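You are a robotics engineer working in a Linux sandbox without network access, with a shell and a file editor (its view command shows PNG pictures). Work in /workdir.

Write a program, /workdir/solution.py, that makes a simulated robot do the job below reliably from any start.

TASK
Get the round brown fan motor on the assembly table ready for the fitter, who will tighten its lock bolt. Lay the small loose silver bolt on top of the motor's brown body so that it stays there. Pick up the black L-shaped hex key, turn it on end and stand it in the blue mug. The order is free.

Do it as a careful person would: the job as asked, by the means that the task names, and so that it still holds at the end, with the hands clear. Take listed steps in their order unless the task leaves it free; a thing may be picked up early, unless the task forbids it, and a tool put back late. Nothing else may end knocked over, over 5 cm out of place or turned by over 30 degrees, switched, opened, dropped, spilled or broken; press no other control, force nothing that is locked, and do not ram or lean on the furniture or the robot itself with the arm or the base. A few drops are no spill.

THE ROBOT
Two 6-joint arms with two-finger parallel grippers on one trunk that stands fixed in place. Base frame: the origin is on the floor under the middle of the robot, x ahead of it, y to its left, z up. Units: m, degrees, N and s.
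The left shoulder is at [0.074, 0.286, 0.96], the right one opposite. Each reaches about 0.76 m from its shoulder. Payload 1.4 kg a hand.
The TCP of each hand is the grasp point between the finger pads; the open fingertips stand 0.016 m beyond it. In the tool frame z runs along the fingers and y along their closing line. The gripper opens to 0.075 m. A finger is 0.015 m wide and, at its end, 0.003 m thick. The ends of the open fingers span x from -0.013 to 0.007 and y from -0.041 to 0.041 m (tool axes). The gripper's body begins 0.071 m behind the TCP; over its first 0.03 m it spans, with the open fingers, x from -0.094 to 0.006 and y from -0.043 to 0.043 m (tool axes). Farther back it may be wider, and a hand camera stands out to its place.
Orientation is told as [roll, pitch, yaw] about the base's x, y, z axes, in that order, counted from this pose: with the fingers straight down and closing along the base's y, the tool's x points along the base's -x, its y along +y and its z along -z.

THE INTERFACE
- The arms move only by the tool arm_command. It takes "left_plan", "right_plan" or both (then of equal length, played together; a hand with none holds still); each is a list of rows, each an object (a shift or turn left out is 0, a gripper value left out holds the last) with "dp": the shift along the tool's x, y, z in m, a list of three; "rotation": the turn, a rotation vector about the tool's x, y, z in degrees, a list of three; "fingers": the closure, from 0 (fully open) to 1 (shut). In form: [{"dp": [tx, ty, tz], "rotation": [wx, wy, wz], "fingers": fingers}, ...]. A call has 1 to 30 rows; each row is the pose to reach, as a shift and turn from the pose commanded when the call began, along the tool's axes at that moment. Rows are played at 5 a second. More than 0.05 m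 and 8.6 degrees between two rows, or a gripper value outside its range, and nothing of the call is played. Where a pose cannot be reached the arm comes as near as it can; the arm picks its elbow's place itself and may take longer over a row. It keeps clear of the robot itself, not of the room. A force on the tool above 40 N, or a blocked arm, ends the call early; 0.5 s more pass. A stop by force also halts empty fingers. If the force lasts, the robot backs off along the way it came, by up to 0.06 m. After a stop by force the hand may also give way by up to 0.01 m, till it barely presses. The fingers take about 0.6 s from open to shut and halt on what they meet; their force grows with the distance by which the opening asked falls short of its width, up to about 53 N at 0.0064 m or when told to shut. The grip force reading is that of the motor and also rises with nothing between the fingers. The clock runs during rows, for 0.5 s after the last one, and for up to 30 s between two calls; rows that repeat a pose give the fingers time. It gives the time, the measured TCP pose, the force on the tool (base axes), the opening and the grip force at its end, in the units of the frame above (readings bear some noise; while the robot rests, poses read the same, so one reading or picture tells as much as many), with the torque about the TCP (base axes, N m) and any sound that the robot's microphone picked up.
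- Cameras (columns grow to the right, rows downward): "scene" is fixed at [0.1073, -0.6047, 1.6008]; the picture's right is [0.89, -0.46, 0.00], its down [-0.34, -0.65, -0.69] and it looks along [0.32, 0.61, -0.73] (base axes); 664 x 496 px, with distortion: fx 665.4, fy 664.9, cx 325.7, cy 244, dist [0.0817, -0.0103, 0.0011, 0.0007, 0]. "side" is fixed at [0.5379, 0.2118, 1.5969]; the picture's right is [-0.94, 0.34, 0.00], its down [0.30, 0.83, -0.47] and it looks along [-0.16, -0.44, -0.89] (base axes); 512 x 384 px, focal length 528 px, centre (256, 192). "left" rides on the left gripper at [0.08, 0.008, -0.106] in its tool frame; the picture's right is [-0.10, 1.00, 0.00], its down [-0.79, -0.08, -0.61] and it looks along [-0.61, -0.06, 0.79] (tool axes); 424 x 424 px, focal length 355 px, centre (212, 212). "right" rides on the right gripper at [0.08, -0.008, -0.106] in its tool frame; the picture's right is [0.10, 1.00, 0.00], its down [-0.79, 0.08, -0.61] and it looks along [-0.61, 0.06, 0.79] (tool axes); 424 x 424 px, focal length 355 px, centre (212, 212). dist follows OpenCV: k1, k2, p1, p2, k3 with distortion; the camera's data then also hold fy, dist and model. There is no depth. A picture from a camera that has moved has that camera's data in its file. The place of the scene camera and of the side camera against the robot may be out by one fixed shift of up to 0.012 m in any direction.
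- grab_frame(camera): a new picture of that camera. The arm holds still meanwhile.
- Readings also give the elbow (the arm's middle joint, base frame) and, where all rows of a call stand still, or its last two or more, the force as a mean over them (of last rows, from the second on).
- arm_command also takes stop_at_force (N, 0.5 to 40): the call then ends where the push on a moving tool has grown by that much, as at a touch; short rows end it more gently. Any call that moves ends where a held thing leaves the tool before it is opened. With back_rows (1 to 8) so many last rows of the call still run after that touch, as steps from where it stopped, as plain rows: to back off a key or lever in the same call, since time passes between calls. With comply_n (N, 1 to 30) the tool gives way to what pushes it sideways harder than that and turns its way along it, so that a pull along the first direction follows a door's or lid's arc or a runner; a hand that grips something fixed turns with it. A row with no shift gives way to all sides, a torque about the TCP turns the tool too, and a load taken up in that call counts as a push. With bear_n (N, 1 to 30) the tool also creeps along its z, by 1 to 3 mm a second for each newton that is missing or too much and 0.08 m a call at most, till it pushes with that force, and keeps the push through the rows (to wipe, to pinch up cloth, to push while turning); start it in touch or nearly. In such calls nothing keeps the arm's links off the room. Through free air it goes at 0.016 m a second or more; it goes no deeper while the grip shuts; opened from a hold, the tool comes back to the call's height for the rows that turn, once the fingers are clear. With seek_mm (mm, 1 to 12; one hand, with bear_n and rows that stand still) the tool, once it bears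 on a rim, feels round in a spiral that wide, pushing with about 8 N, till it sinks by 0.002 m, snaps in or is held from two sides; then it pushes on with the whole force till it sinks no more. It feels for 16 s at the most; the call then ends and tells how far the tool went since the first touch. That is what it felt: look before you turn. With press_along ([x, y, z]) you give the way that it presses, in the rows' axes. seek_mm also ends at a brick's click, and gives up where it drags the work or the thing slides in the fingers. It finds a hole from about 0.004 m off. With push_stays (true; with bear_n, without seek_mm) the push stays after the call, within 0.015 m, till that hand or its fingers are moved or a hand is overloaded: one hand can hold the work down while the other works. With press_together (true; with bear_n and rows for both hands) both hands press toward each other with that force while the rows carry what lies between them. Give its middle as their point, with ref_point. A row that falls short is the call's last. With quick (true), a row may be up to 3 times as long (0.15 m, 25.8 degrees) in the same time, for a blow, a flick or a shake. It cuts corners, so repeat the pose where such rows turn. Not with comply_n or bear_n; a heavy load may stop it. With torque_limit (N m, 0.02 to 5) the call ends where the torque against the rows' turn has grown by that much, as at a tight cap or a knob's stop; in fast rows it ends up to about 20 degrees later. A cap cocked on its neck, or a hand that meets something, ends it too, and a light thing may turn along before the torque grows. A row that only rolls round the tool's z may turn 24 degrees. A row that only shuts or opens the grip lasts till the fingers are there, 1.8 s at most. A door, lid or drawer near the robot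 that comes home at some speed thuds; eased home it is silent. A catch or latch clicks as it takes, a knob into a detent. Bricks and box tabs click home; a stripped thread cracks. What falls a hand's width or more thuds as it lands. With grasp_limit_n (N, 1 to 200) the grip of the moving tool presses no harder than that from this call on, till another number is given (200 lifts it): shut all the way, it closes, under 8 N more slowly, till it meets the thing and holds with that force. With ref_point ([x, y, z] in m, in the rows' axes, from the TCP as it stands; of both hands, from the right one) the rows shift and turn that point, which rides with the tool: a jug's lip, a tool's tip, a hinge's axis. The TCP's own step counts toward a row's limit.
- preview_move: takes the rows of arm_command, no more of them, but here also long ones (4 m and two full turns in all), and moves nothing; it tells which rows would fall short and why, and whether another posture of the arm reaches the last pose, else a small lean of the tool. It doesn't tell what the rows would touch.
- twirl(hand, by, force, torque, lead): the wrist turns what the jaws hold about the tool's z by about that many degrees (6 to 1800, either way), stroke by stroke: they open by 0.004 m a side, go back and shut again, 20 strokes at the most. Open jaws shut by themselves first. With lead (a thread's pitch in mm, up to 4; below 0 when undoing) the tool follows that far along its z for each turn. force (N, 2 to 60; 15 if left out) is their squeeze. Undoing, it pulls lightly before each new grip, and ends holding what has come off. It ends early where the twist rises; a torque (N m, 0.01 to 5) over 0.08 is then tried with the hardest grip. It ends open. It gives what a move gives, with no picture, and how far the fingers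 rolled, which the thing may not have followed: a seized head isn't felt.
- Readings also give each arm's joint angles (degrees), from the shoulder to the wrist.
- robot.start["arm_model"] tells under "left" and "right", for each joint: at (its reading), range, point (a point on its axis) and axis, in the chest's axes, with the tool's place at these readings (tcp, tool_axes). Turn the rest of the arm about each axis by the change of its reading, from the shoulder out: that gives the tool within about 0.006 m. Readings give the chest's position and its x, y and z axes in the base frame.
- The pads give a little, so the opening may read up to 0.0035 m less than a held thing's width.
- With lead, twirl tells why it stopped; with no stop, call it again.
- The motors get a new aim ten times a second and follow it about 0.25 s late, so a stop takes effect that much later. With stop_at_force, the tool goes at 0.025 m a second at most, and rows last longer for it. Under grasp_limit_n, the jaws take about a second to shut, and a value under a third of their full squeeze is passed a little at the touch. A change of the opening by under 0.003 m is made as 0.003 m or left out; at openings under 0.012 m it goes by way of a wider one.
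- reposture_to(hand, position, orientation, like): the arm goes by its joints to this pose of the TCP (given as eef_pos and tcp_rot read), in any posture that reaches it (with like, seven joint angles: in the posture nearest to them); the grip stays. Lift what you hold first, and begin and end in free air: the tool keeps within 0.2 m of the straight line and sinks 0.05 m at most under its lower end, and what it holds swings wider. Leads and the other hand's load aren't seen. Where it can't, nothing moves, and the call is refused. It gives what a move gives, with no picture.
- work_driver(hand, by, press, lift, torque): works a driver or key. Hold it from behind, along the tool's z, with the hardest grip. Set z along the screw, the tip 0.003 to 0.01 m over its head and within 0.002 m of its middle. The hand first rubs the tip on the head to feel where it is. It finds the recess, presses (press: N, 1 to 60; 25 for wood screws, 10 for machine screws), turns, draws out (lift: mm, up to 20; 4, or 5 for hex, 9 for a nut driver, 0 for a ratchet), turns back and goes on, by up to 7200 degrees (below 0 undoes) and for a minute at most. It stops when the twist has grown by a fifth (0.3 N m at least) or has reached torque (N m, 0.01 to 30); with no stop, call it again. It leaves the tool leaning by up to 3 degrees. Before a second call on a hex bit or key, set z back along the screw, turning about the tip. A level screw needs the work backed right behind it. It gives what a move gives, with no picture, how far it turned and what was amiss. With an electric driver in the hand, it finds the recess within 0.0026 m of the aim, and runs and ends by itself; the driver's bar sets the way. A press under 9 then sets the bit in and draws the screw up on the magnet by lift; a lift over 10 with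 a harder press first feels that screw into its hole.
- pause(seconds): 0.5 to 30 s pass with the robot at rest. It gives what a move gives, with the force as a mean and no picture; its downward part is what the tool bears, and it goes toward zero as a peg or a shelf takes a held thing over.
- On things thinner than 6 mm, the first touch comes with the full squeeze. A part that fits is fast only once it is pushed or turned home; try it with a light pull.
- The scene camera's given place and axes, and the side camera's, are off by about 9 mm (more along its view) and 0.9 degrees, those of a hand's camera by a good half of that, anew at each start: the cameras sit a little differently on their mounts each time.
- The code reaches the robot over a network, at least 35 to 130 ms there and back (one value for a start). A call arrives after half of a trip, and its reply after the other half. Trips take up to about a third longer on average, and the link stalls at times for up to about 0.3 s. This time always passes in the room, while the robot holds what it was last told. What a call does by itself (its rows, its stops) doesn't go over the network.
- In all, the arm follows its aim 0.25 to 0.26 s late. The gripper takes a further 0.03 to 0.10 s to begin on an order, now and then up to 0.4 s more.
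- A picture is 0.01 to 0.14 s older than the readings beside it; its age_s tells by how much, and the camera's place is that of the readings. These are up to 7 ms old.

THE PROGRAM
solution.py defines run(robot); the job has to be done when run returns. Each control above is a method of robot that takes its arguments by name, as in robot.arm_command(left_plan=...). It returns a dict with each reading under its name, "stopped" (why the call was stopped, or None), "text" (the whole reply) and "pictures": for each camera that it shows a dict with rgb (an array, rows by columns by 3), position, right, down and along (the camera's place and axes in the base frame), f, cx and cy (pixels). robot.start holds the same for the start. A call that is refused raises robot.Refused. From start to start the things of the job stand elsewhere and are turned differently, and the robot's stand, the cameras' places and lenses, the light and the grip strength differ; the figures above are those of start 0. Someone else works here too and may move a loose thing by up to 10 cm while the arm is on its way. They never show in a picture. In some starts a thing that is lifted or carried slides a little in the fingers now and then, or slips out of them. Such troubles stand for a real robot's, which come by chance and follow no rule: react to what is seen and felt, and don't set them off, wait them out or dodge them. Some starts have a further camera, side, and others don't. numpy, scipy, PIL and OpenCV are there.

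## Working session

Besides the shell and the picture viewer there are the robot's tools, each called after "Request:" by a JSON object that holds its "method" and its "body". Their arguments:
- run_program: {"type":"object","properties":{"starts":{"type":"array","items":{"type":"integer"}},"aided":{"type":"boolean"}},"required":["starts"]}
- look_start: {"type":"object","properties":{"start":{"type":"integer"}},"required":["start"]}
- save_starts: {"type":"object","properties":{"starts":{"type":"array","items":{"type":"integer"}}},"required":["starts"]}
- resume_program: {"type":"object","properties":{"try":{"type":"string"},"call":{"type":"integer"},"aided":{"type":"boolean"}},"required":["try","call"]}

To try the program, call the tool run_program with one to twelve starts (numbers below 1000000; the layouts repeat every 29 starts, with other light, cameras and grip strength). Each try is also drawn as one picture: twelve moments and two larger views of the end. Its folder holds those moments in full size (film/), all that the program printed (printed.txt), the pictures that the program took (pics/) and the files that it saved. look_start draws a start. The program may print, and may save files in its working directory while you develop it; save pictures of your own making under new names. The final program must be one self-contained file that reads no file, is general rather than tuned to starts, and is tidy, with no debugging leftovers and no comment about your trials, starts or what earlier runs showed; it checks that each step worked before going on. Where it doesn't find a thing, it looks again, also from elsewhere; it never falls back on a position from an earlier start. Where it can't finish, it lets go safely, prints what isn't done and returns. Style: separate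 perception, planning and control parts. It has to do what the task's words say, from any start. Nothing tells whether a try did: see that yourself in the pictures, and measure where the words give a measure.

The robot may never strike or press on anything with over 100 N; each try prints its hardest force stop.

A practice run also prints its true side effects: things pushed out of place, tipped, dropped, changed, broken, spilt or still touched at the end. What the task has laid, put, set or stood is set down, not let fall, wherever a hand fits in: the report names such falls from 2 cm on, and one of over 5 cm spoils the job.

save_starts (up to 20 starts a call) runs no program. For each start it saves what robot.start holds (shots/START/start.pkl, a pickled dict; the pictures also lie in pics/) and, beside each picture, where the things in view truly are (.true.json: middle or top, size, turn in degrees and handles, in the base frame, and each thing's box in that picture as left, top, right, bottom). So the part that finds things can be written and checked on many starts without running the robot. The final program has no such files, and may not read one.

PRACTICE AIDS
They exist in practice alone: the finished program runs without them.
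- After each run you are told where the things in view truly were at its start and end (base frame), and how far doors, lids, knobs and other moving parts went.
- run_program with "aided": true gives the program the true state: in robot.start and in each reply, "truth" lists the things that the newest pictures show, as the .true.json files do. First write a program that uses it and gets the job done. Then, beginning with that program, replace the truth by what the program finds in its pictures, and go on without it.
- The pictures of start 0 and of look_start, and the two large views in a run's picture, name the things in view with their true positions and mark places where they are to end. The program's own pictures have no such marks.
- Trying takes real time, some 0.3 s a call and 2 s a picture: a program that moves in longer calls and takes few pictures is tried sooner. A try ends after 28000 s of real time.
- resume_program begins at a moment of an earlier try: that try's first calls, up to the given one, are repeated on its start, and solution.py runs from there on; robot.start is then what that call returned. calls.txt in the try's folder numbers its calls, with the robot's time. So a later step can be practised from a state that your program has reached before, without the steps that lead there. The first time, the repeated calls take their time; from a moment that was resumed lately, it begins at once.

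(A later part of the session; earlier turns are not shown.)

View /workdir/view/a.png

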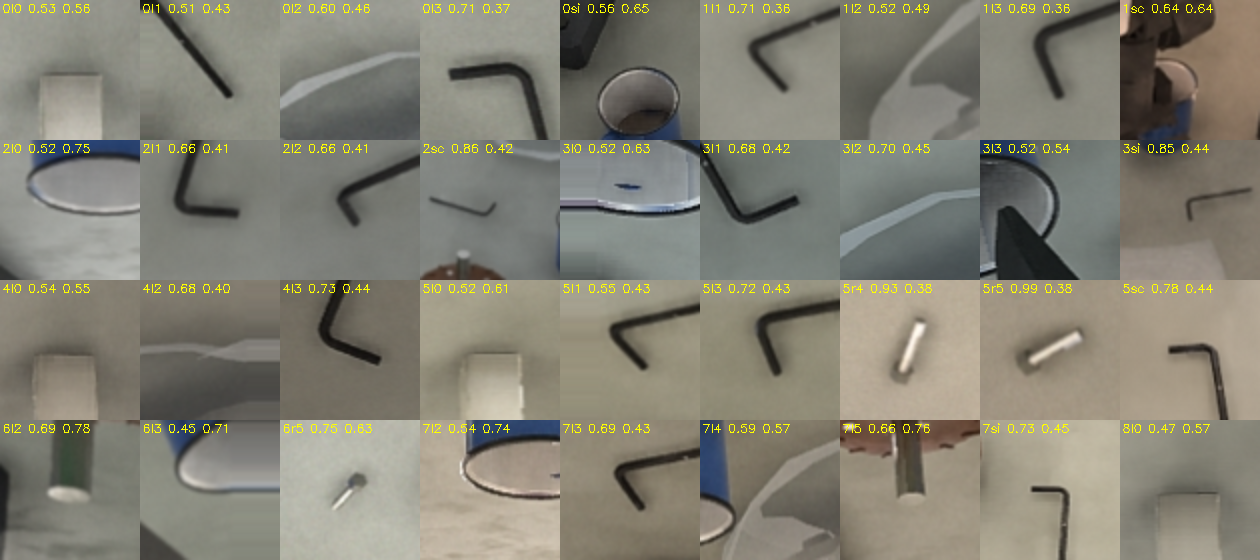

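```bash
cd /workdir && ls && wc -l src/* && cat src/00_head.py src/10_geometry.py
```

```text
__pycache__
bf.py
build.py
cal1.pkl
cal1.py
cal2.py
cal3.py
core.py
cov.py
dev.py
ds.py
ed.py
fitdim.py
ft.py
kt.py
lg.py
lib.py
m.txt
mont.py
pics
runs
sag.pkl
sag.py
sag2.py
shots
show_truth.py
solution.py
src
start0
sv.py
t1.py
t2.py
t3.py
t4.py
t5.py
t6.py
t7.py
t8.py
t9.py
tp.py
tpost.py
tr.sh
tv.py
view
zm.py
    41 src/00_head.py
   201 src/10_geometry.py
   538 src/20_perception.py
   139 src/30_calibration.py
   297 src/40_planning.py
   116 src/50_control.py
   180 src/55_tracking.py
   216 src/60_job.py
    67 src/dev_tail.py
    47 src/x1_tail.py
    76 src/x2_tail.py
    80 src/x3_tail.py
    70 src/x4_tail.py
    17 src/x5_tail.py
    49 src/xbase.py
  2134 total
"""Lay the loose bolt on the fan motor and stand the hex key in the blue mug.

Parts: geometry, perception, calibration, planning, control and the job itself.
Lengths are in metres and angles in degrees; places are in the base frame.
"""
from dataclasses import dataclass, field, replace

import cv2
import numpy as np
from scipy import ndimage
from scipy.optimize import least_squares
from scipy.spatial import cKDTree
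from scipy.spatial.transform import Rotation

# ---------------------------------------------------------------------------
# Dimensions of the things, the table and the hand
# ---------------------------------------------------------------------------
TABLE_Z = 0.78
WORK_AREA = ((0.22, 0.80), (-0.62, 0.44))       # x and y range that is searched
POST_AREA = ((0.40, 0.80), (0.08, 0.48))

MOTOR_PROFILE = ((0.062, 0.0056), (0.0718, 0.0262), (0.0718, 0.0312),
                 (0.0652, 0.0472), (0.0412, 0.057))  # (radius, height) of the body
MOTOR_RADIUS, MOTOR_HEIGHT, MOTOR_FLAT_RADIUS = 0.073, 0.057, 0.048
SHAFT_RADIUS, SHAFT_HEIGHT = 0.008, 0.115

MUG_PROFILE = ((0.0365, 0.0), (0.0398, 0.005), (0.0404, 0.066))
MUG_RADIUS, MUG_HEIGHT, MUG_FLOOR = 0.043, 0.080, 0.004
RIM_RADIUS, RIM_HEIGHT = 0.0431, 0.0785
MUG_HANDLE_REACH = 0.075

KEY_LONG, KEY_SHORT, KEY_RADIUS = 0.0922, 0.033, 0.0027   # legs from the corner
BOLT_LENGTH, BOLT_HEAD_LENGTH = 0.036, 0.006
BOLT_SHANK_RADIUS, BOLT_HEAD_RADIUS, BOLT_AXIS_HEIGHT = 0.0031, 0.0057, 0.004
POST_SIDE, TOTE_HEIGHT, STORES_HEIGHT = 0.036, 0.145, 0.18
REST_HEIGHT = {"motor": 0.0, "mug": 0.0, "key": KEY_RADIUS, "bolt": BOLT_AXIS_HEIGHT}

FULL_OPENING = 0.075
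TIP_Z, TIP_X = 0.016, (-0.004, 0.006)           # end of a finger, tool frame
TIP_HALF_THICKNESS = 0.0017
FINGER_ENDS = np.array([[x, 0.0, TIP_Z] for x in TIP_X])
# ---------------------------------------------------------------------------
# Geometry
# ---------------------------------------------------------------------------
UP = np.array([0.0, 0.0, 1.0])
FINGERS_DOWN = np.diag([-1.0, 1.0, -1.0])


def turn(vector):
    """Rotation matrix of a rotation vector (or of many) given in degrees."""
    vector = np.radians(np.asarray(vector, float))
    half_turns = np.linalg.norm(vector, axis=-1)[..., None, None] / np.pi
    cross = np.cross(np.eye(3), vector[..., None, :])
    return np.eye(3) + np.sinc(half_turns) * cross + np.sinc(half_turns / 2) ** 2 / 2 * cross @ cross


def turned(matrix, vector):
    return np.einsum("...ij,...j->...i", matrix, vector)


def turn_of(matrix):
    """Rotation vector, in degrees, of a rotation matrix."""
    return np.degrees(Rotation.from_matrix(matrix).as_rotvec())


def level(angle):
    """Horizontal unit vector (or vectors) at this angle from the base's x."""
    angle = np.radians(angle)
    return np.stack([np.cos(angle), np.sin(angle), np.zeros_like(angle)], -1)


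def bearing(vector):
    return float(np.degrees(np.arctan2(vector[1], vector[0])))


def wrap(angle):
    return (angle + 180.0) % 360.0 - 180.0


def gap(a, b):
    """Horizontal distance between two places."""
    return float(np.hypot(a[0] - b[0], a[1] - b[1]))


def tool_axes(yaw, lean):
    """Tool axes with a level closing line; with lean > 0 the fingers point towards yaw."""
    yaw, lean = np.broadcast_arrays(np.asarray(yaw, float), np.radians(lean))
    ahead, sine, cosine = level(yaw), np.sin(lean)[..., None], np.cos(lean)[..., None]
    return np.stack([-cosine * ahead - sine * UP, level(yaw + 90.0), sine * ahead - cosine * UP], -1)


def ring(radius, height, count=48):
    return level(np.arange(count) * 360.0 / count) * radius + UP * height


def combinations(*choices):
    """Flat arrays that together run through every combination of the choices."""
    return [grid.ravel() for grid in np.meshgrid(*choices, indexing="ij")]


@dataclass
class Pose:
    """A place of the TCP with the yaw and lean of the tool, or an array of such poses."""
    point: np.ndarray
    yaw: float
    lean: float

    @property
    def axes(self):
        return tool_axes(self.yaw, self.lean)

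    def __getitem__(self, index):
        return Pose(self.point[index], self.yaw[index], self.lean[index])

    def shifted(self, shift):
        return Pose(self.point + shift, self.yaw, self.lean)

    def raised(self, height):
        return self.shifted(UP * height)

    @staticmethod
    def carrying(tool_point, place, yaw, lean):
        """The pose that brings a point of the tool frame to a place."""
        return Pose(place - turned(tool_axes(yaw, lean), tool_point), yaw, lean)

    @staticmethod
    def along(waypoints, shift, angle):
        """Poses on the straight lines from the first waypoint on, at most this far apart."""
        corners = np.array([np.r_[pose.point, pose.yaw, pose.lean] for pose in waypoints])
        steps = []
        for start, end in zip(corners, corners[1:]):
            count = 1 + int(max(np.linalg.norm((end - start)[:3]) / shift, np.linalg.norm((end - start)[3:]) / angle))
            steps.append(np.linspace(start, end, count + 1)[1:])
        steps = np.concatenate(steps)
        return Pose(steps[:, :3], steps[:, 3], steps[:, 4])


class Camera:
    """A pinhole camera, or an array of them; the columns of axes are right, down and along."""

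    def __init__(self, position, axes, focal, centre, distortion=None):
        self.position, self.axes = position, axes
        self.focal, self.centre, self.distortion = focal, centre, distortion

    @staticmethod
    def of(picture):
        axes = np.column_stack([picture[name] for name in ("right", "down", "along")])
        return Camera(np.array(picture["position"], float), Rotation.from_matrix(axes).as_matrix(),
                      np.array([picture["f"], picture.get("fy", picture["f"])]),
                      np.array([picture["cx"], picture["cy"]]), picture.get("dist"))

    def placed(self, position, axes):
        return Camera(position, axes, self.focal, self.centre, self.distortion)

    def depth(self, points):
        return (points - self.position) @ self.axes[:, 2]

    def project(self, points):
        if self.axes.ndim == 2:
            local = (points - self.position) @ self.axes
        else:
            local = turned(np.swapaxes(self.axes, -1, -2), points - self.position)
        depth = np.maximum(local[..., 2], 1e-4)
        x, y = local[..., 0] / depth, local[..., 1] / depth
        if self.distortion is not None:
            k1, k2, p1, p2, k3 = self.distortion
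            r = np.minimum(x * x + y * y, 1.0)
            gain = 1 + r * (k1 + r * (k2 + r * k3))
            x, y = (x * gain + 2 * p1 * x * y + p2 * (r + 2 * x * x),
                    y * gain + 2 * p2 * x * y + p1 * (r + 2 * y * y))
        return np.stack([x, y], -1) * self.focal + self.centre


class Posture:
    """An arm's joint angles, and a point and the direction of each joint's axis, for one or many poses."""

    def __init__(self, tcp, joints, pivots, directions, slack):
        self.tcp, self.joints, self.pivots, self.directions, self.slack = tcp, joints, pivots, directions, slack

    def slopes(self):
        """Shift (m) and turn (degrees) of the tool for a degree of each joint."""
        return np.radians(np.cross(self.directions, self.tcp - self.pivots).T), self.directions.T


class Kinematics:
    """An arm with a swing joint, three parallel joints, a tilt and a roll, solved in closed form."""
    JOINTS = [0, 1, 3, 4, 5, 6]
    LEAST_BEND = 15.0

    def __init__(self, start, hand):
        model, chest = start["arm_model"][hand], np.array(start["chest position"])
        readings, ranges, pivots, directions = (np.array(model[name])[self.JOINTS]
                                                for name in ("at", "range", "point", "axis"))
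        tcp, tool = np.array(model["tcp"]), np.array(model["tool_axes"]).T
        wrist = pivots[5] + directions[5] * ((pivots[4] - pivots[5]) @ directions[5])
        self.base, self.wrist = pivots[0] + chest, tool.T @ (wrist - tcp)
        swing = bearing(wrist - pivots[0])
        chain = (np.array([*pivots[1:4], wrist]) - pivots[0]) @ np.column_stack([level(swing), UP])
        self.shoulder, self.links = chain[0], np.linalg.norm(np.diff(chain, axis=0), axis=1)
        angles, _, own_directions = self.solve(tcp + chest, tool)
        signs = np.sign((own_directions * directions).sum(1))
        self.low, self.high = np.sort(angles[:, None] + signs[:, None] * (ranges - readings[:, None])).T
        self.low[2] = max(self.low[2], self.LEAST_BEND)

    def solve(self, points, axes):
        wrist, along = points + axes @ self.wrist - self.base, axes[..., 2]
        swing = np.degrees(np.arctan2(wrist[..., 1], wrist[..., 0]))
        out, side = level(swing), level(swing + 90.0)

        def link(length, dip):
            return length * (np.cos(dip)[..., None] * out - np.sin(dip)[..., None] * UP)

        def dip_of(vector):
            return np.arctan2(-vector[..., 2], (vector * out).sum(-1))

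        upper, fore, last = self.links
        shoulder, hand_dip = self.shoulder[0] * out + self.shoulder[1] * UP, dip_of(along)
        knuckle = wrist - link(last, hand_dip)
        span = np.linalg.norm(knuckle - shoulder, axis=-1)
        bend = np.arccos(np.clip((span ** 2 - upper ** 2 - fore ** 2) / (2 * upper * fore), -1, 1))
        upper_dip = dip_of(knuckle - shoulder) - np.arctan2(fore * np.sin(bend), upper + fore * np.cos(bend))
        sideways = np.einsum("...i,...ij->...j", side, axes)
        angles = np.degrees(np.stack([np.radians(swing), upper_dip, bend, hand_dip - upper_dip - bend,
                                      np.arcsin(np.clip(sideways[..., 2], -1, 1)),
                                      np.arctan2(sideways[..., 0], sideways[..., 1])], -1))
        pivots = np.stack([0 * wrist, shoulder, shoulder + link(upper, upper_dip), knuckle, wrist, wrist], -2)
        directions = np.stack([0 * side + UP, side, side, side, np.cross(link(1.0, hand_dip), side), along], -2)
        return angles, pivots + self.base, directions

    def facing(self, place):
        """Direction of a place as seen from the arm's base."""
        return bearing(place - self.base)

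    def unwound(self, yaw, place):
        """The yaw, by whole turns, nearest to the direction in which the arm reaches."""
        return self.facing(place) + wrap(yaw - self.facing(place))

    def posture(self, points, axes):
        """slack is the angle left to the nearest joint limit; it is negative out of reach."""
        angles, pivots, directions = self.solve(points, axes)
        return Posture(points, angles, pivots, directions,
                       np.minimum(angles - self.low, self.high - angles).min(-1))
```

```bash
cd /workdir && cat src/20_perception.py
```

```text
# ---------------------------------------------------------------------------
# Perception
# ---------------------------------------------------------------------------
@dataclass
class Thing:
    """Something seen in a picture.

    place is the foot of the motor's or mug's axis, the corner of the key or the
    middle of the bolt. heading points along the key's long leg, the bolt's shank
    or the mug's handle; side tells on which side the key's short leg lies. marks
    are points of the thing's own frame with their pixels, and distance is that of
    the first mark from the camera, where the thing's size tells it.
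    """
    name: str
    place: np.ndarray
    heading: float = None
    side: int = 1
    score: float = 0.0
    marks: list = field(default_factory=list)
    distance: float = None


def middle_of(thing):
    return thing.place + KEY_LONG / 2 * level(thing.heading) if thing.name == "key" else thing.place


def seen_anew(thing, old, new):
    """Where a thing is if the camera that saw it was truly the new one."""
    height = thing.marks[0][0] if thing.distance else np.zeros(3)
    ends = thing.place + height + [np.zeros(3), 0.03 * level(thing.heading or 0.0)]
    rays = (ends - old.position) @ old.axes @ new.axes.T
    if thing.distance:
        return replace(thing, place=new.position + rays[0] - height)
    ends = new.position + rays * (thing.place[2] - new.position[2]) / rays[:, 2:]
    return replace(thing, place=ends[0], heading=bearing(ends[1] - ends[0]))


class View:
    """A colour-balanced picture with its camera and the pixels that the hand leaves free."""

    def __init__(self, rgb, camera, hidden=None):
        self.camera = camera
        self.free = np.ones(rgb.shape[:2], np.float32)
        if hidden is not None:
            self.free[hidden] = 0.0
        colour = rgb.astype(np.float32)
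        top, bottom = colour.max(2), colour.min(2)
        grey = (top - bottom < 0.3 * top) & (top > 55) & (top < 245) & (self.free > 0)
        if grey.sum() > 500:
            tint = np.median(colour[grey] / colour[grey].mean(1, keepdims=True), axis=0)
            colour /= tint
        self.colour = colour
        self.light = colour.max(2)
        smooth = cv2.GaussianBlur(colour, (0, 0), 0.8)
        red, green, blue = smooth.transpose(2, 0, 1)
        self.redness = (red - green) / (red + green + 10)
        self.blueness = (blue - np.maximum(red, green)) / (blue + red + 10)
        self.tinted = (smooth.max(2) - smooth.min(2)) / (smooth.max(2) + 10)

    def at_pixels(self, image, pixels):
        flat = pixels.reshape(-1, 2)
        values = ndimage.map_coordinates(image, [flat[:, 1], flat[:, 0]], order=1, mode="constant")
        return values.reshape(pixels.shape[:-1])

    def at(self, image, points):
        return self.at_pixels(image, self.camera.project(points))

    def pixel_size(self, point):
        return float(self.camera.depth(point) / self.camera.focal[0])


class PlanView:
    """A view resampled on a level grid; the first index runs along heading, the second to its left."""

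    def __init__(self, view, origin, extent, step, heading=0.0):
        self.step = step
        self.first, self.second = (np.arange(low, high + step / 2, step) for low, high in extent)
        self.points = (origin + self.first[:, None, None] * level(heading)
                       + self.second[None, :, None] * level(heading + 90.0))
        self.pixels = np.clip(view.camera.project(self.points), -1e4, 1e4).astype(np.float32)
        self.free = self.of(view.free, cv2.BORDER_CONSTANT) > 0.99

    def of(self, image, border=cv2.BORDER_REPLICATE):
        return cv2.remap(image, self.pixels[..., 0], self.pixels[..., 1], cv2.INTER_LINEAR, borderMode=border)

    def cells(self, length):
        """The odd number of cells nearest to a length."""
        return 2 * int(length / self.step / 2) + 1

    def disc(self, diameter):
        return cv2.getStructuringElement(cv2.MORPH_ELLIPSE, (self.cells(diameter),) * 2)

    def lookup(self, image, cells):
        index = np.rint(cells).astype(int)
        return image[np.clip(index[..., 0], 0, image.shape[0] - 1), np.clip(index[..., 1], 0, image.shape[1] - 1)]


def search_area(view, height, step, near, radius):
    """Plan view of the whole work area, or of the surroundings of a place."""
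    if near is None:
        return PlanView(view, UP * (TABLE_Z + height), WORK_AREA, step)
    return PlanView(view, np.array([near[0], near[1], TABLE_Z + height]), [(-radius, radius)] * 2, step)


def table_like(view, plan):
    """Cells that are as pale and colourless as the bare table."""
    light, plain = plan.of(view.light), (plan.of(view.tinted) < 0.13) & plan.free
    if plain.sum() < 50:
        return plain
    usual = np.percentile(light[plain], 65)
    return plain & (light > 0.55 * usual) & (light < 1.6 * usual)


def pattern(along, across, angles, step):
    """Cell offsets of a set of points, for each of the angles."""
    along, across = np.broadcast_arrays(np.asarray(along, float), np.asarray(across, float))
    return (along.ravel()[:, None] * level(angles)[:, None, :2]
            + across.ravel()[:, None] * level(angles + 90.0)[:, None, :2]) / step


# --- fingers ---------------------------------------------------------------
def finger_outline(opening, side):
    """Outline of one finger as the hand camera sees it, in the tool frame."""
    outline = np.array([[-0.085, 0.0, -0.060], [-0.051, 0.0, -0.046], [-0.037, 0.0, -0.036],
                        [-0.017, 0.0, 0.0], [-0.004, 0.0, 0.0143], [0.006, 0.0004, 0.016],
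                        [0.006, 0.003, 0.016], [0.0055, 0.0082, -0.010], [0.0055, 0.020, -0.038],
                        [0.0055, 0.030, -0.062], [-0.040, 0.060, -0.090]])
    return (outline + [0.0, opening / 2, 0.0]) * [1, side, 1]


def fingertip(side):
    return np.array([TIP_X[1], side * (FULL_OPENING / 2 + TIP_HALF_THICKNESS), TIP_Z])


def hand_mask(mount, opening, shape, margin):
    """Pixels hidden by the fingers and the gripper's body; mount is the camera in the tool frame."""
    mask = np.zeros(shape, np.uint8)
    for side in (-1, 1):
        cv2.fillPoly(mask, [np.rint(mount.project(finger_outline(opening, side))).astype(np.int32)], 1)
    body = np.array([[-0.002, -0.2, -0.058], [-0.002, 0.2, -0.058], [0.0, 0.2, -0.11], [0.0, -0.2, -0.11]])
    cv2.fillPoly(mask, [np.rint(mount.project(body)).astype(np.int32)], 1)
    return cv2.dilate(mask, cv2.getStructuringElement(cv2.MORPH_ELLIPSE, (2 * margin + 1,) * 2)) > 0


def find_fingertip(rgb, mount, side):
    """Pixel of the tip of a fully open finger, or None where it does not stand out."""
    light = np.log(cv2.GaussianBlur(rgb.max(2).astype(np.float32), (0, 0), 0.6) + 10)
    size, apex, reach, fine = 45, np.array([22, 10]), 42, 8
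    expected = mount.project(fingertip(side))
    corners = mount.project(finger_outline(FULL_OPENING, side)) - expected + apex
    shape = np.zeros((size * fine, size * fine), np.float32)
    cv2.fillPoly(shape, [np.rint((corners + 0.5) * fine - 0.5).astype(np.int32)], 1.0)
    shape = cv2.resize(shape, (size, size), interpolation=cv2.INTER_AREA)
    left, top = np.maximum(np.rint(expected).astype(int) - apex - reach, 0)
    match = cv2.matchTemplate(light[top:top + size + 2 * reach, left:left + size + 2 * reach], 1.0 - shape,
                              cv2.TM_CCOEFF_NORMED)
    _, best, _, (u, v) = cv2.minMaxLoc(match[1:-1, 1:-1])
    if best < 0.91:
        return None
    nudge = [(line[0] - line[2]) / (2 * (line[0] - 2 * line[1] + line[2]) - 1e-9)
             for line in (match[v + 1, u:u + 3], match[v:v + 3, u + 1])]
    return np.array([left + u + 1, top + v + 1]) + apex + nudge


# --- motor and mug ---------------------------------------------------------
def outline_of(camera, points, count):
    """Evenly spread points on the outline of a convex body, with outward normals in the picture."""
    pixels = camera.project(points)
    hull = cv2.convexHull(pixels.astype(np.float32), returnPoints=False)[:, 0]
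    hull = np.r_[hull, hull[0]]
    sides = np.diff(pixels[hull], axis=0)
    lengths = np.linalg.norm(sides, axis=1) + 1e-9
    run = np.r_[0.0, np.cumsum(lengths)]
    stations = (np.arange(count) + 0.5) * run[-1] / count
    index = np.searchsorted(run, stations) - 1
    share = ((stations - run[index]) / lengths[index])[:, None]
    normals = sides[index, ::-1] * [1, -1] / lengths[index, None]
    return points[hull[index]] * (1 - share) + points[hull[index + 1]] * share, normals


@dataclass
class Contour:
    """Points of a thing where an image falls outwards (order 1) or has a dark line (order 2)."""
    points: np.ndarray
    normals: np.ndarray
    image: np.ndarray
    least: float
    order: int = 1

    def search(self, view, reach):
        """Offset of the best match along each normal, whether it is a clear one, and whether the point is in sight."""
        offsets = np.arange(-reach - 2.5, reach + 2.51, 0.5)
        track = view.camera.project(self.points)[:, None] + self.normals[:, None] * offsets[None, :, None]
        free = ndimage.minimum_filter1d(view.at_pixels(view.free, track), 11, axis=1) > 0.99
        match = (ndimage.gaussian_filter1d(view.at_pixels(self.image, track), 2.0, axis=1, order=self.order)
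                 * (-5.0) ** self.order * free)
        peak = 5 + np.argmax((match * (1 - 0.4 * (offsets / (reach + 2.5)) ** 2))[:, 5:-5], axis=1)
        before, at, after = (match[np.arange(len(match)), peak + k] for k in (-1, 0, 1))
        nudge = np.clip((before - after) / np.minimum(2 * (before - 2 * at + after), -1e-9), -0.5, 0.5)
        return offsets[peak] + 0.5 * nudge, (at > self.least) & (before > 0) & (after > 0), free[:, len(offsets) // 2]


def motor_contours(view, place):
    body = np.concatenate([ring(radius, height) for radius, height in MOTOR_PROFILE]) + place
    excess = view.colour[..., 0] - view.colour[..., 1]
    inside = view.at(excess, place + ring(0.05, 0.055, 24))
    return [Contour(*outline_of(view.camera, body, 90), excess / max(np.percentile(inside, 70), 8.0), 0.2)]


def mug_contours(view, place):
    """The blue wall against the table, and the black bead of the rim."""
    body = np.concatenate([ring(radius, height) for radius, height in MUG_PROFILE]) + place
    points, normals = outline_of(view.camera, body, 70)
    low = points[:, 2] < place[2] + MUG_PROFILE[-1][1] - 0.004
    wall = Contour(points[low], normals[low], (view.colour[..., 2] - view.colour[..., 0]) / 60.0, 0.12)
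    points, normals = outline_of(view.camera, place + ring(RIM_RADIUS, RIM_HEIGHT), 60)
    sight = view.camera.position - points
    shown = (sight[:, 2] > 0.01) | (((points - place) * sight)[:, :2].sum(1) > 0)
    return [wall, Contour(points[shown], normals[shown], np.log(view.light + 15), 0.3, 2)]


def fit_round_thing(view, name, place):
    """Move the motor or the mug till its contours match the picture; its score is the share of them that do."""
    contours_of, middle = (motor_contours, UP * 0.035) if name == "motor" else (mug_contours, UP * 0.045)
    pixel, prior = view.pixel_size(place + middle), np.diag(1 / np.array([0.05, 0.05, 0.008]) ** 2)
    for reach in (0.016, 0.010, 0.006, 0.003, 0.003):
        if view.camera.depth(place + middle) < 0.06:
            return None
        reach = max(reach / pixel, 2.5)
        found = [(contour.points, contour.normals, *contour.search(view, reach)) for contour in contours_of(view, place)]
        points, normals, offsets, strong, seen = map(np.concatenate, zip(*found))
        if strong.sum() < 12:
            return None
        pixels = view.camera.project(points)
        slope = np.column_stack([((view.camera.project(points + 1e-4 * axis) - pixels) * normals).sum(1) / 1e-4
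                                 for axis in np.eye(3)])
        shift, tolerance = np.zeros(3), max(reach / 4, 0.7)
        for _ in range(6):
            weight = strong / (1 + ((offsets - slope @ shift) / tolerance) ** 2) / 4
            shift = np.linalg.solve(slope.T @ (slope * weight[:, None]) + prior,
                                    slope.T @ (weight * offsets) + prior @ UP * (TABLE_Z - place[2]))
        place = place + shift
    matched = strong & (np.abs(offsets - slope @ shift) < max(1.2, 0.0015 / pixel))
    if abs(place[2] - TABLE_Z) > 0.04:
        return None
    return Thing(name, place, score=float(matched.sum() / (0.6 * seen.sum() + 0.4 * len(seen))),
                 marks=[(middle, view.camera.project(place + middle))],
                 distance=float(np.linalg.norm(place + middle - view.camera.position)))


def find_round_thing(view, name, painted, radius, near, search):
    """The motor or the mug: a patch of its paint of the right size, then the fit of its outline."""
    plan = search_area(view, 0.04, 0.004, near, search + 0.1)
    paint = ((plan.of(painted.astype(np.float32)) > 0.5) & plan.free).astype(np.float32)
    inner, apart, outer = (cv2.filter2D(paint, -1, plan.disc(2 * radius + margin).astype(np.float32),
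                                        borderType=cv2.BORDER_CONSTANT) for margin in (0.0, 0.10, 0.18))
    cover = (inner - (outer - apart)) / plan.disc(2 * radius).sum()
    starts = [] if near is None else [np.r_[near[:2], TABLE_Z]]
    for _ in range(2):
        cell = np.unravel_index(np.argmax(cover), cover.shape)
        if cover[cell] > 0.06:
            cv2.circle(cover, (int(cell[1]), int(cell[0])), plan.cells(1.5 * radius), 0.0, -1)
            spot = np.r_[plan.points[cell][:2], TABLE_Z]
            starts += [spot + step * level(bearing(spot - view.camera.position)) for step in (0.0, 0.02, -0.02)]
    fits = [fit_round_thing(view, name, start) for start in starts]
    return max(filter(None, fits), key=lambda thing: thing.score, default=None)


def find_motor(view, near=None, search=0.15):
    return find_round_thing(view, "motor", view.redness > 0.09, MOTOR_RADIUS, near, search)


def find_mug(view, near=None, search=0.15):
    return find_round_thing(view, "mug", view.blueness > 0.15, MUG_RADIUS, near, search)


# --- hex key ---------------------------------------------------------------
def find_key(view, near=None, search=0.2):
    """The key lying on the table: a thin dark L with pale table on both sides."""
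    plan = search_area(view, KEY_RADIUS, 0.0015, near, search)
    light = plan.of(view.light)
    behind = cv2.morphologyEx(light, cv2.MORPH_CLOSE, plan.disc(0.017))
    dark = np.clip((1 - light / (behind + 5) - 0.2) / 0.3, 0, 1) * plan.free
    wide = np.where(plan.free, cv2.dilate(dark, np.ones((3, 3))), 0.3)
    table = np.where(plan.free, table_like(view, plan) * (1 - dark), 0.4)
    anchors = np.argwhere((dark > 0.5) & (cv2.blur(table, (plan.cells(0.025),) * 2) > 0.3))
    if len(anchors) == 0:
        return None
    anchors = anchors[::1 + len(anchors) // 4000]
    angles, lead = np.arange(0.0, 360.0, 2.0), 0.010
    long_leg = np.linspace(0.0, KEY_LONG - lead - 0.006, 9)
    straight = plan.lookup(wide, anchors[:, None, None] + pattern(long_leg, 0, angles, plan.step)).mean(2)
    anchor, angle = np.unravel_index(np.argsort(-straight, axis=None)[:3000], straight.shape)

    def mean_of(image, along, across):
        return plan.lookup(image, anchors[anchor, None] + pattern(along, across, angles[angle], plan.step)).mean(1)

    stem = (straight[anchor, angle] * mean_of(table, long_leg[:, None], [-0.009, 0.009])
            - 0.5 * mean_of(dark, KEY_LONG - lead + np.array([0.010, 0.016]), 0)
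            - 0.5 * mean_of(dark, -lead - np.array([0.008, 0.014]), 0))
    short_leg = np.linspace(0.010, KEY_SHORT - 0.004, 4)
    scores = np.array([0.6 * stem + 0.4 * mean_of(wide, -lead, side * short_leg)
                       * (0.5 + 0.5 * mean_of(table, [[-lead - 0.009], [-lead + 0.009]], side * short_leg))
                       for side in (-1, 1)])
    side, best = np.unravel_index(np.argmax(scores), scores.shape)
    if scores[side, best] < 0.62:
        return None
    heading = angles[angle[best]]
    corner = plan.points[tuple(anchors[anchor[best]])] - lead * level(heading)
    key = Thing("key", corner, heading, 2 * int(side) - 1, float(scores[side, best]))
    return follow_key(view, key) or replace(key, marks=[(np.zeros(3), view.camera.project(corner))])


def trace_leg(view, corner, heading, length):
    """Centre line of a leg of the key as a point and a heading, and its end if that is in sight; or None."""
    plan = PlanView(view, corner, [(0.009, length + 0.020), (-0.009, 0.009)], 0.0004, heading)
    light = plan.of(view.light)
    flank = np.minimum(light[:, :4].mean(1), light[:, -4:].mean(1))
    dark = np.clip((0.75 - light / (flank[:, None] + 1)) / 0.25, 0, 1)
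    width = dark.sum(1) * plan.step
    clear = plan.free.all(1) & (flank > 0.6 * np.percentile(flank, 80))
    solid = clear & (width > 0.003) & (width < 0.011)
    used = solid & (plan.first < length - 0.006)
    if used.sum() < 12:
        return None
    middle = (dark @ plan.second) / (dark.sum(1) + 1e-9)
    for _ in range(3):
        slant, offset = np.polyfit(plan.first[used], middle[used], 1)
        misses = np.abs(middle - slant * plan.first - offset)
        used &= misses < max(0.0004, 2.5 * np.median(misses[used]))
    point, heading = corner + offset * level(heading + 90.0), heading + np.degrees(np.arctan(slant))
    last = np.flatnonzero(solid & (misses < 0.002)).max(initial=0)
    if last + 12 >= len(width) or not clear[last - 5:last + 12].all() or width[last + 6:last + 12].max() > 0.001:
        return point, heading, None
    reach = plan.first[last - 5] + plan.step * (np.minimum(width[last - 5:last + 12] / np.median(width[used]), 1).sum() - 0.5)
    sight = point + reach * level(heading) - view.camera.position
    reach -= 0.6 * KEY_RADIUS * abs(sight @ level(heading) / sight[2])
    return point, heading, point + reach * level(heading)


def follow_key(view, key):
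    """The key near where it was, from its long leg and at least one of its ends."""
    for _ in range(2):
        long_leg = trace_leg(view, key.place, key.heading, KEY_LONG)
        if long_leg is None:
            return None
        point, heading, tip = long_leg
        short_leg = trace_leg(view, key.place, heading + 90.0 * key.side, KEY_SHORT)
        marks = []
        if short_leg:
            middle = short_leg[0] + 0.018 * level(short_leg[1])
            corner = point + ((middle - point) @ level(heading)) * level(heading)
            marks.append((np.zeros(3), view.camera.project(corner)))
        elif tip is not None:
            corner = tip - KEY_LONG * level(heading)
        else:
            return None
        if tip is not None and abs(gap(tip, corner) / KEY_LONG - 1) < 0.12:
            marks.append((np.array([KEY_LONG, 0.0, 0.0]), view.camera.project(tip)))
        key = replace(key, place=corner, heading=wrap(heading), marks=marks)
    return key


# --- bolt ------------------------------------------------------------------
def contrast_map(view, plan):
    """How much each cell differs in brightness from its wider surroundings."""
    light = plan.of(view.colour).mean(2)
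    usual = cv2.medianBlur(np.clip(light, 0, 255).astype(np.uint8), plan.cells(0.03)).astype(np.float32)
    return np.abs(light - usual) / (usual + 10)


def find_bolt(view, near=None, search=0.15):
    """The bolt lying on the table: a short, colourless bar of shine and shade on bare table."""
    plan = search_area(view, BOLT_AXIS_HEIGHT, 0.0015, near, search)
    contrast = contrast_map(view, plan)
    busy = np.clip((cv2.blur(contrast, (3, 3)) - 0.05) / 0.2, 0, 1) * plan.free
    plain = (plan.of(view.tinted) < 0.22) & plan.free
    table = np.where(plan.free, table_like(view, plan) * (1 - busy), 0.5)
    blob = cv2.blur(busy * plain, (plan.cells(0.012),) * 2)
    anchors = np.argwhere((blob > 0.2) & (cv2.blur(table, (plan.cells(0.06),) * 2) > 0.45))
    if len(anchors) == 0:
        return None
    anchors = anchors[::1 + len(anchors) // 5000]
    angles = np.arange(0.0, 180.0, 10.0)

    def values(image, along, across):
        return plan.lookup(image, anchors[:, None, None] + pattern(along, across, angles, plan.step))

    along = np.linspace(-0.015, 0.015, 7)
    bar = values(busy * plain, along[:, None], [-0.0015, 0.0015])
    around = np.arange(0.0, 360.0, 15.0)
    alone = values(table, 0.032 * level(around)[:, 0], 0.019 * level(around)[:, 1]).mean(2)
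    ends = values(cv2.dilate(cv2.blur(busy, (3, 3)), plan.disc(0.011)), [-0.031, 0.031], 0).max(2)
    black = values(plan.of(view.light) < 0.42 * np.median(plan.of(view.light)[table > 0.9]), along, 0).mean(2)
    scores = ((0.6 * bar.mean(2) + 0.4 * np.sort(bar, axis=2)[..., :5].mean(2))
              * alone ** 2 * (1 - 0.6 * ends) * (1 - 0.6 * black ** 2))
    anchor, angle = np.unravel_index(np.argmax(scores), scores.shape)
    if scores[anchor, angle] < 0.25:
        return None
    bolt = Thing("bolt", plan.points[tuple(anchors[anchor])], angles[angle], score=float(scores[anchor, angle]))
    return refine_bolt(view, bolt)


def bolt_outline(camera, place, heading):
    """Points on the outline of a lying bolt, with their outward normals in the picture."""
    circle = ring(1.0, 0.0, 12)[:, [2, 0, 1]]
    axes = turn([0, 0, heading]) @ turn([0, 4.0, 0])
    neck = BOLT_HEAD_LENGTH - BOLT_LENGTH / 2
    parts = []
    for ends, radius, count in (((-BOLT_LENGTH / 2, neck), BOLT_HEAD_RADIUS, 26),
                                ((neck, BOLT_LENGTH / 2), BOLT_SHANK_RADIUS, 44)):
        body = np.concatenate([circle * radius + [end, 0, 0] for end in ends]) @ axes.T + place
        parts.append((*outline_of(camera, body, count), cv2.convexHull(camera.project(body).astype(np.float32))))
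    points, normals = [], []
    for (own, normal, _), (_, _, other) in zip(parts, parts[::-1]):
        outside = [cv2.pointPolygonTest(other, tuple(map(float, pixel)), False) < 0 for pixel in camera.project(own)]
        points.append(own[outside])
        normals.append(normal[outside])
    return np.concatenate(points), np.concatenate(normals)


def refine_bolt(view, bolt, reach=0.005):
    """Shift, turn and scale the bolt's outline onto the edges in the picture."""
    light = np.log(cv2.GaussianBlur(view.colour.mean(2), (0, 0), 0.7) + 10)
    slopes = [cv2.Sobel(light, cv2.CV_32F, *order, scale=0.125) for order in ((1, 0), (0, 1))]

    def best_near(place, heading, scale, step, swing, growth):
        shifts = np.stack(np.meshgrid(*[np.arange(-5, 6) * step] * 2, [0.0]), -1).reshape(-1, 3)
        best = (-1.0,)
        for angle in heading + swing:
            points, normals = bolt_outline(view.camera, place, angle)
            for size in scale * growth:
                pixels = view.camera.project(place + size * (points - place) + shifts[:, None])
                across = sum(view.at_pixels(slope, pixels) * normals[:, k] for k, slope in enumerate(slopes))
                scores = np.sqrt(np.minimum(np.abs(across), 0.12)).mean(1)
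                best = max(best, (scores.max(), tuple(place + shifts[np.argmax(scores)]), angle, size))
        return best

    fits = [best_near(bolt.place, bolt.heading + flip, 1.0, reach / 5, np.arange(-12.0, 13.0, 4.0),
                      np.array([0.94, 1.0, 1.06])) for flip in (0.0, 180.0)]
    _, place, heading, _ = max(best_near(np.array(place), heading, size, 0.0003, np.arange(-3.0, 3.1, 1.0),
                                         np.array([0.97, 1.0, 1.03])) for _, place, heading, size in fits)
    place = np.array(place)
    return replace(bolt, place=place, heading=wrap(heading), marks=[(np.zeros(3), view.camera.project(place))])


# --- furniture -------------------------------------------------------------
def post_evidence(view, feet):
    """For each place, how much the view shows a pale bar with two upright edges standing there."""
    sight = (feet - view.camera.position) * [1, 1, 0]
    sight /= np.linalg.norm(sight, axis=1, keepdims=True)
    across = np.cross(UP, sight)
    half_width = POST_SIDE / 2 * np.abs(across).sum(1, keepdims=True)
    light = np.log(cv2.GaussianBlur(view.colour.mean(2), (0, 0), 0.8) + 10)
    slope = np.dstack([cv2.Sobel(light, cv2.CV_32F, *order, scale=0.125) * view.free for order in ((1, 0), (0, 1))])
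    pale = ((view.tinted < 0.25) & (view.light > 0.5 * np.percentile(view.light, 70))).astype(np.float32)

    def at(image, points):
        pixels = np.clip(view.camera.project(points), -1e4, 1e4).astype(np.float32)
        return cv2.remap(image, pixels, None, cv2.INTER_LINEAR)

    def bar(heights):
        """How well both edges show at these heights, how pale it is between them, and how much is in sight."""
        axis = feet + heights[:, None, None] * UP
        upward = view.camera.project(axis + 0.01 * UP) - view.camera.project(axis)
        normal = upward[..., ::-1] * [1, -1] / (np.linalg.norm(upward, axis=-1, keepdims=True) + 1e-9)
        seen, sides = at(view.free, axis), []
        for side in (-1, 1):
            steep = np.max([np.abs((at(slope, axis + side * across * (half_width + play)) * normal).sum(-1))
                            for play in np.linspace(-0.003, 0.003, 5)], axis=0)
            sides.append((np.clip((steep - 0.008) / 0.025, 0, 1) * seen).sum(0) / (seen.sum(0) + 0.3))
        return np.minimum(*sides), (at(pale, axis) * seen).sum(0) / (seen.sum(0) + 1e-9), seen.mean(0)

    low, low_pale, low_seen = bar(np.linspace(0.008, 0.05, 5))
    high, high_pale, high_seen = bar(np.linspace(0.06, 0.26, 11))
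    below = bar(np.linspace(-0.06, -0.025, 4))[0]
    return 0.6 * high * high_pale * np.minimum(high_seen / 0.3, 1) + 0.4 * low * low_pale * low_seen * (1 - below)


def find_post(views):
    """The shelf's post, where the evidence of all views meets."""
    feet = np.column_stack(combinations(*(np.arange(low, high, 0.004) for low, high in POST_AREA), [TABLE_Z]))
    scores = np.mean([post_evidence(view, feet) for view in views], axis=0)
    best = int(np.argmax(scores))
    return Thing("post", feet[best], score=float(scores[best])) if scores[best] > 0.3 else None


def find_tote(view, mug):
    """Cells of the table under the big blue tote: blue is seen both at their foot and at the tote's height."""
    blue = cv2.morphologyEx((view.blueness > 0.15).astype(np.float32), cv2.MORPH_CLOSE, np.ones((5, 5))) * view.free
    foot, top = (search_area(view, height, 0.015, None, None) for height in (0.02, TOTE_HEIGHT - 0.02))
    cells = foot.points[(foot.of(blue) > 0.5) & (top.of(blue) > 0.5) & foot.free & top.free]
    return cells if mug is None else cells[np.linalg.norm((cells - mug.place)[:, :2], axis=1) > 0.13]


def follow(view, thing):
    """The thing as a close view shows it, if it is still about where it was."""
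    if thing.name == "key":
        return follow_key(view, thing)
    seen = find_bolt(view, thing.place, 0.05) if thing.name == "bolt" else fit_round_thing(view, thing.name, thing.place)
    return seen if seen and seen.score > 0.25 and gap(seen.place, thing.place) < 0.02 else None


FINDERS = {"motor": find_motor, "mug": find_mug, "key": find_key, "bolt": find_bolt}
LEAST_SCORE = {"motor": 0.4, "mug": 0.4, "key": 0.7, "bolt": 0.4}      # where the thing is expected
SURE_SCORE = {"motor": 0.55, "mug": 0.5, "key": 0.8, "bolt": 0.6}        # anywhere on the table


# --- results ---------------------------------------------------------------
def bolt_on_motor(view, motor):
    """How clearly a colourless bar of the bolt's length lies on the motor's flat top (0 to 1)."""
    plan = PlanView(view, motor.place + UP * (MOTOR_HEIGHT + BOLT_AXIS_HEIGHT), [(-0.07, 0.07)] * 2, 0.001)
    redness = plan.of(view.redness)
    radius = np.hypot(plan.first[:, None], plan.second)
    paint = np.percentile(redness[radius < MOTOR_FLAT_RADIUS], 70)
    bare = np.clip((0.75 - redness / max(paint, 0.05)) / 0.3, 0, 1) * plan.free
    shaft = np.concatenate([ring(SHAFT_RADIUS + 0.002, height, 12) for height in (MOTOR_HEIGHT, SHAFT_HEIGHT)])
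    hidden = np.zeros(view.free.shape, np.float32)
    cv2.fillConvexPoly(hidden, cv2.convexHull(np.rint(view.camera.project(motor.place + shaft)).astype(np.int32)), 1.0)
    bare = np.where(plan.of(hidden) > 0, 0.3, bare) * (radius < MOTOR_FLAT_RADIUS + 0.014)
    anchors = np.argwhere((bare > 0.2) & (radius < MOTOR_FLAT_RADIUS))
    if len(anchors) == 0:
        return 0.0
    bar = pattern(np.linspace(-0.016, 0.016, 17)[:, None], [-0.001, 0.001], np.arange(0.0, 180.0, 6.0), plan.step)
    return float(plan.lookup(bare, anchors[:, None, None] + bar).mean(2).max())


def key_in_mug(view, mug):
    """How clearly a thin dark line runs down from the rim into the mug (0 to 1)."""
    tops, feet = ring(RIM_RADIUS - 0.005, RIM_HEIGHT - 0.005, 120), np.r_[np.zeros((1, 3)), ring(0.02, 0.0, 8)]
    shares = np.linspace(0.0, 0.4, 9)[:, None, None, None]
    lines = mug.place + tops[:, None] + shares * (feet + UP * MUG_FLOOR - tops[:, None])
    across = np.cross(lines[-1] - lines[0], lines[0] - view.camera.position)
    across /= np.linalg.norm(across, axis=-1, keepdims=True)
    light = np.log(cv2.GaussianBlur(view.colour[..., 0], (0, 0), 0.8) + 10)
    flanks = np.minimum(view.at(light, lines - 0.006 * across), view.at(light, lines + 0.006 * across))
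    dark = np.clip((flanks - view.at(light, lines) - 0.15) / 0.4, 0, 1) * view.at(view.free, lines)
    return float(dark.mean(0).max())
```

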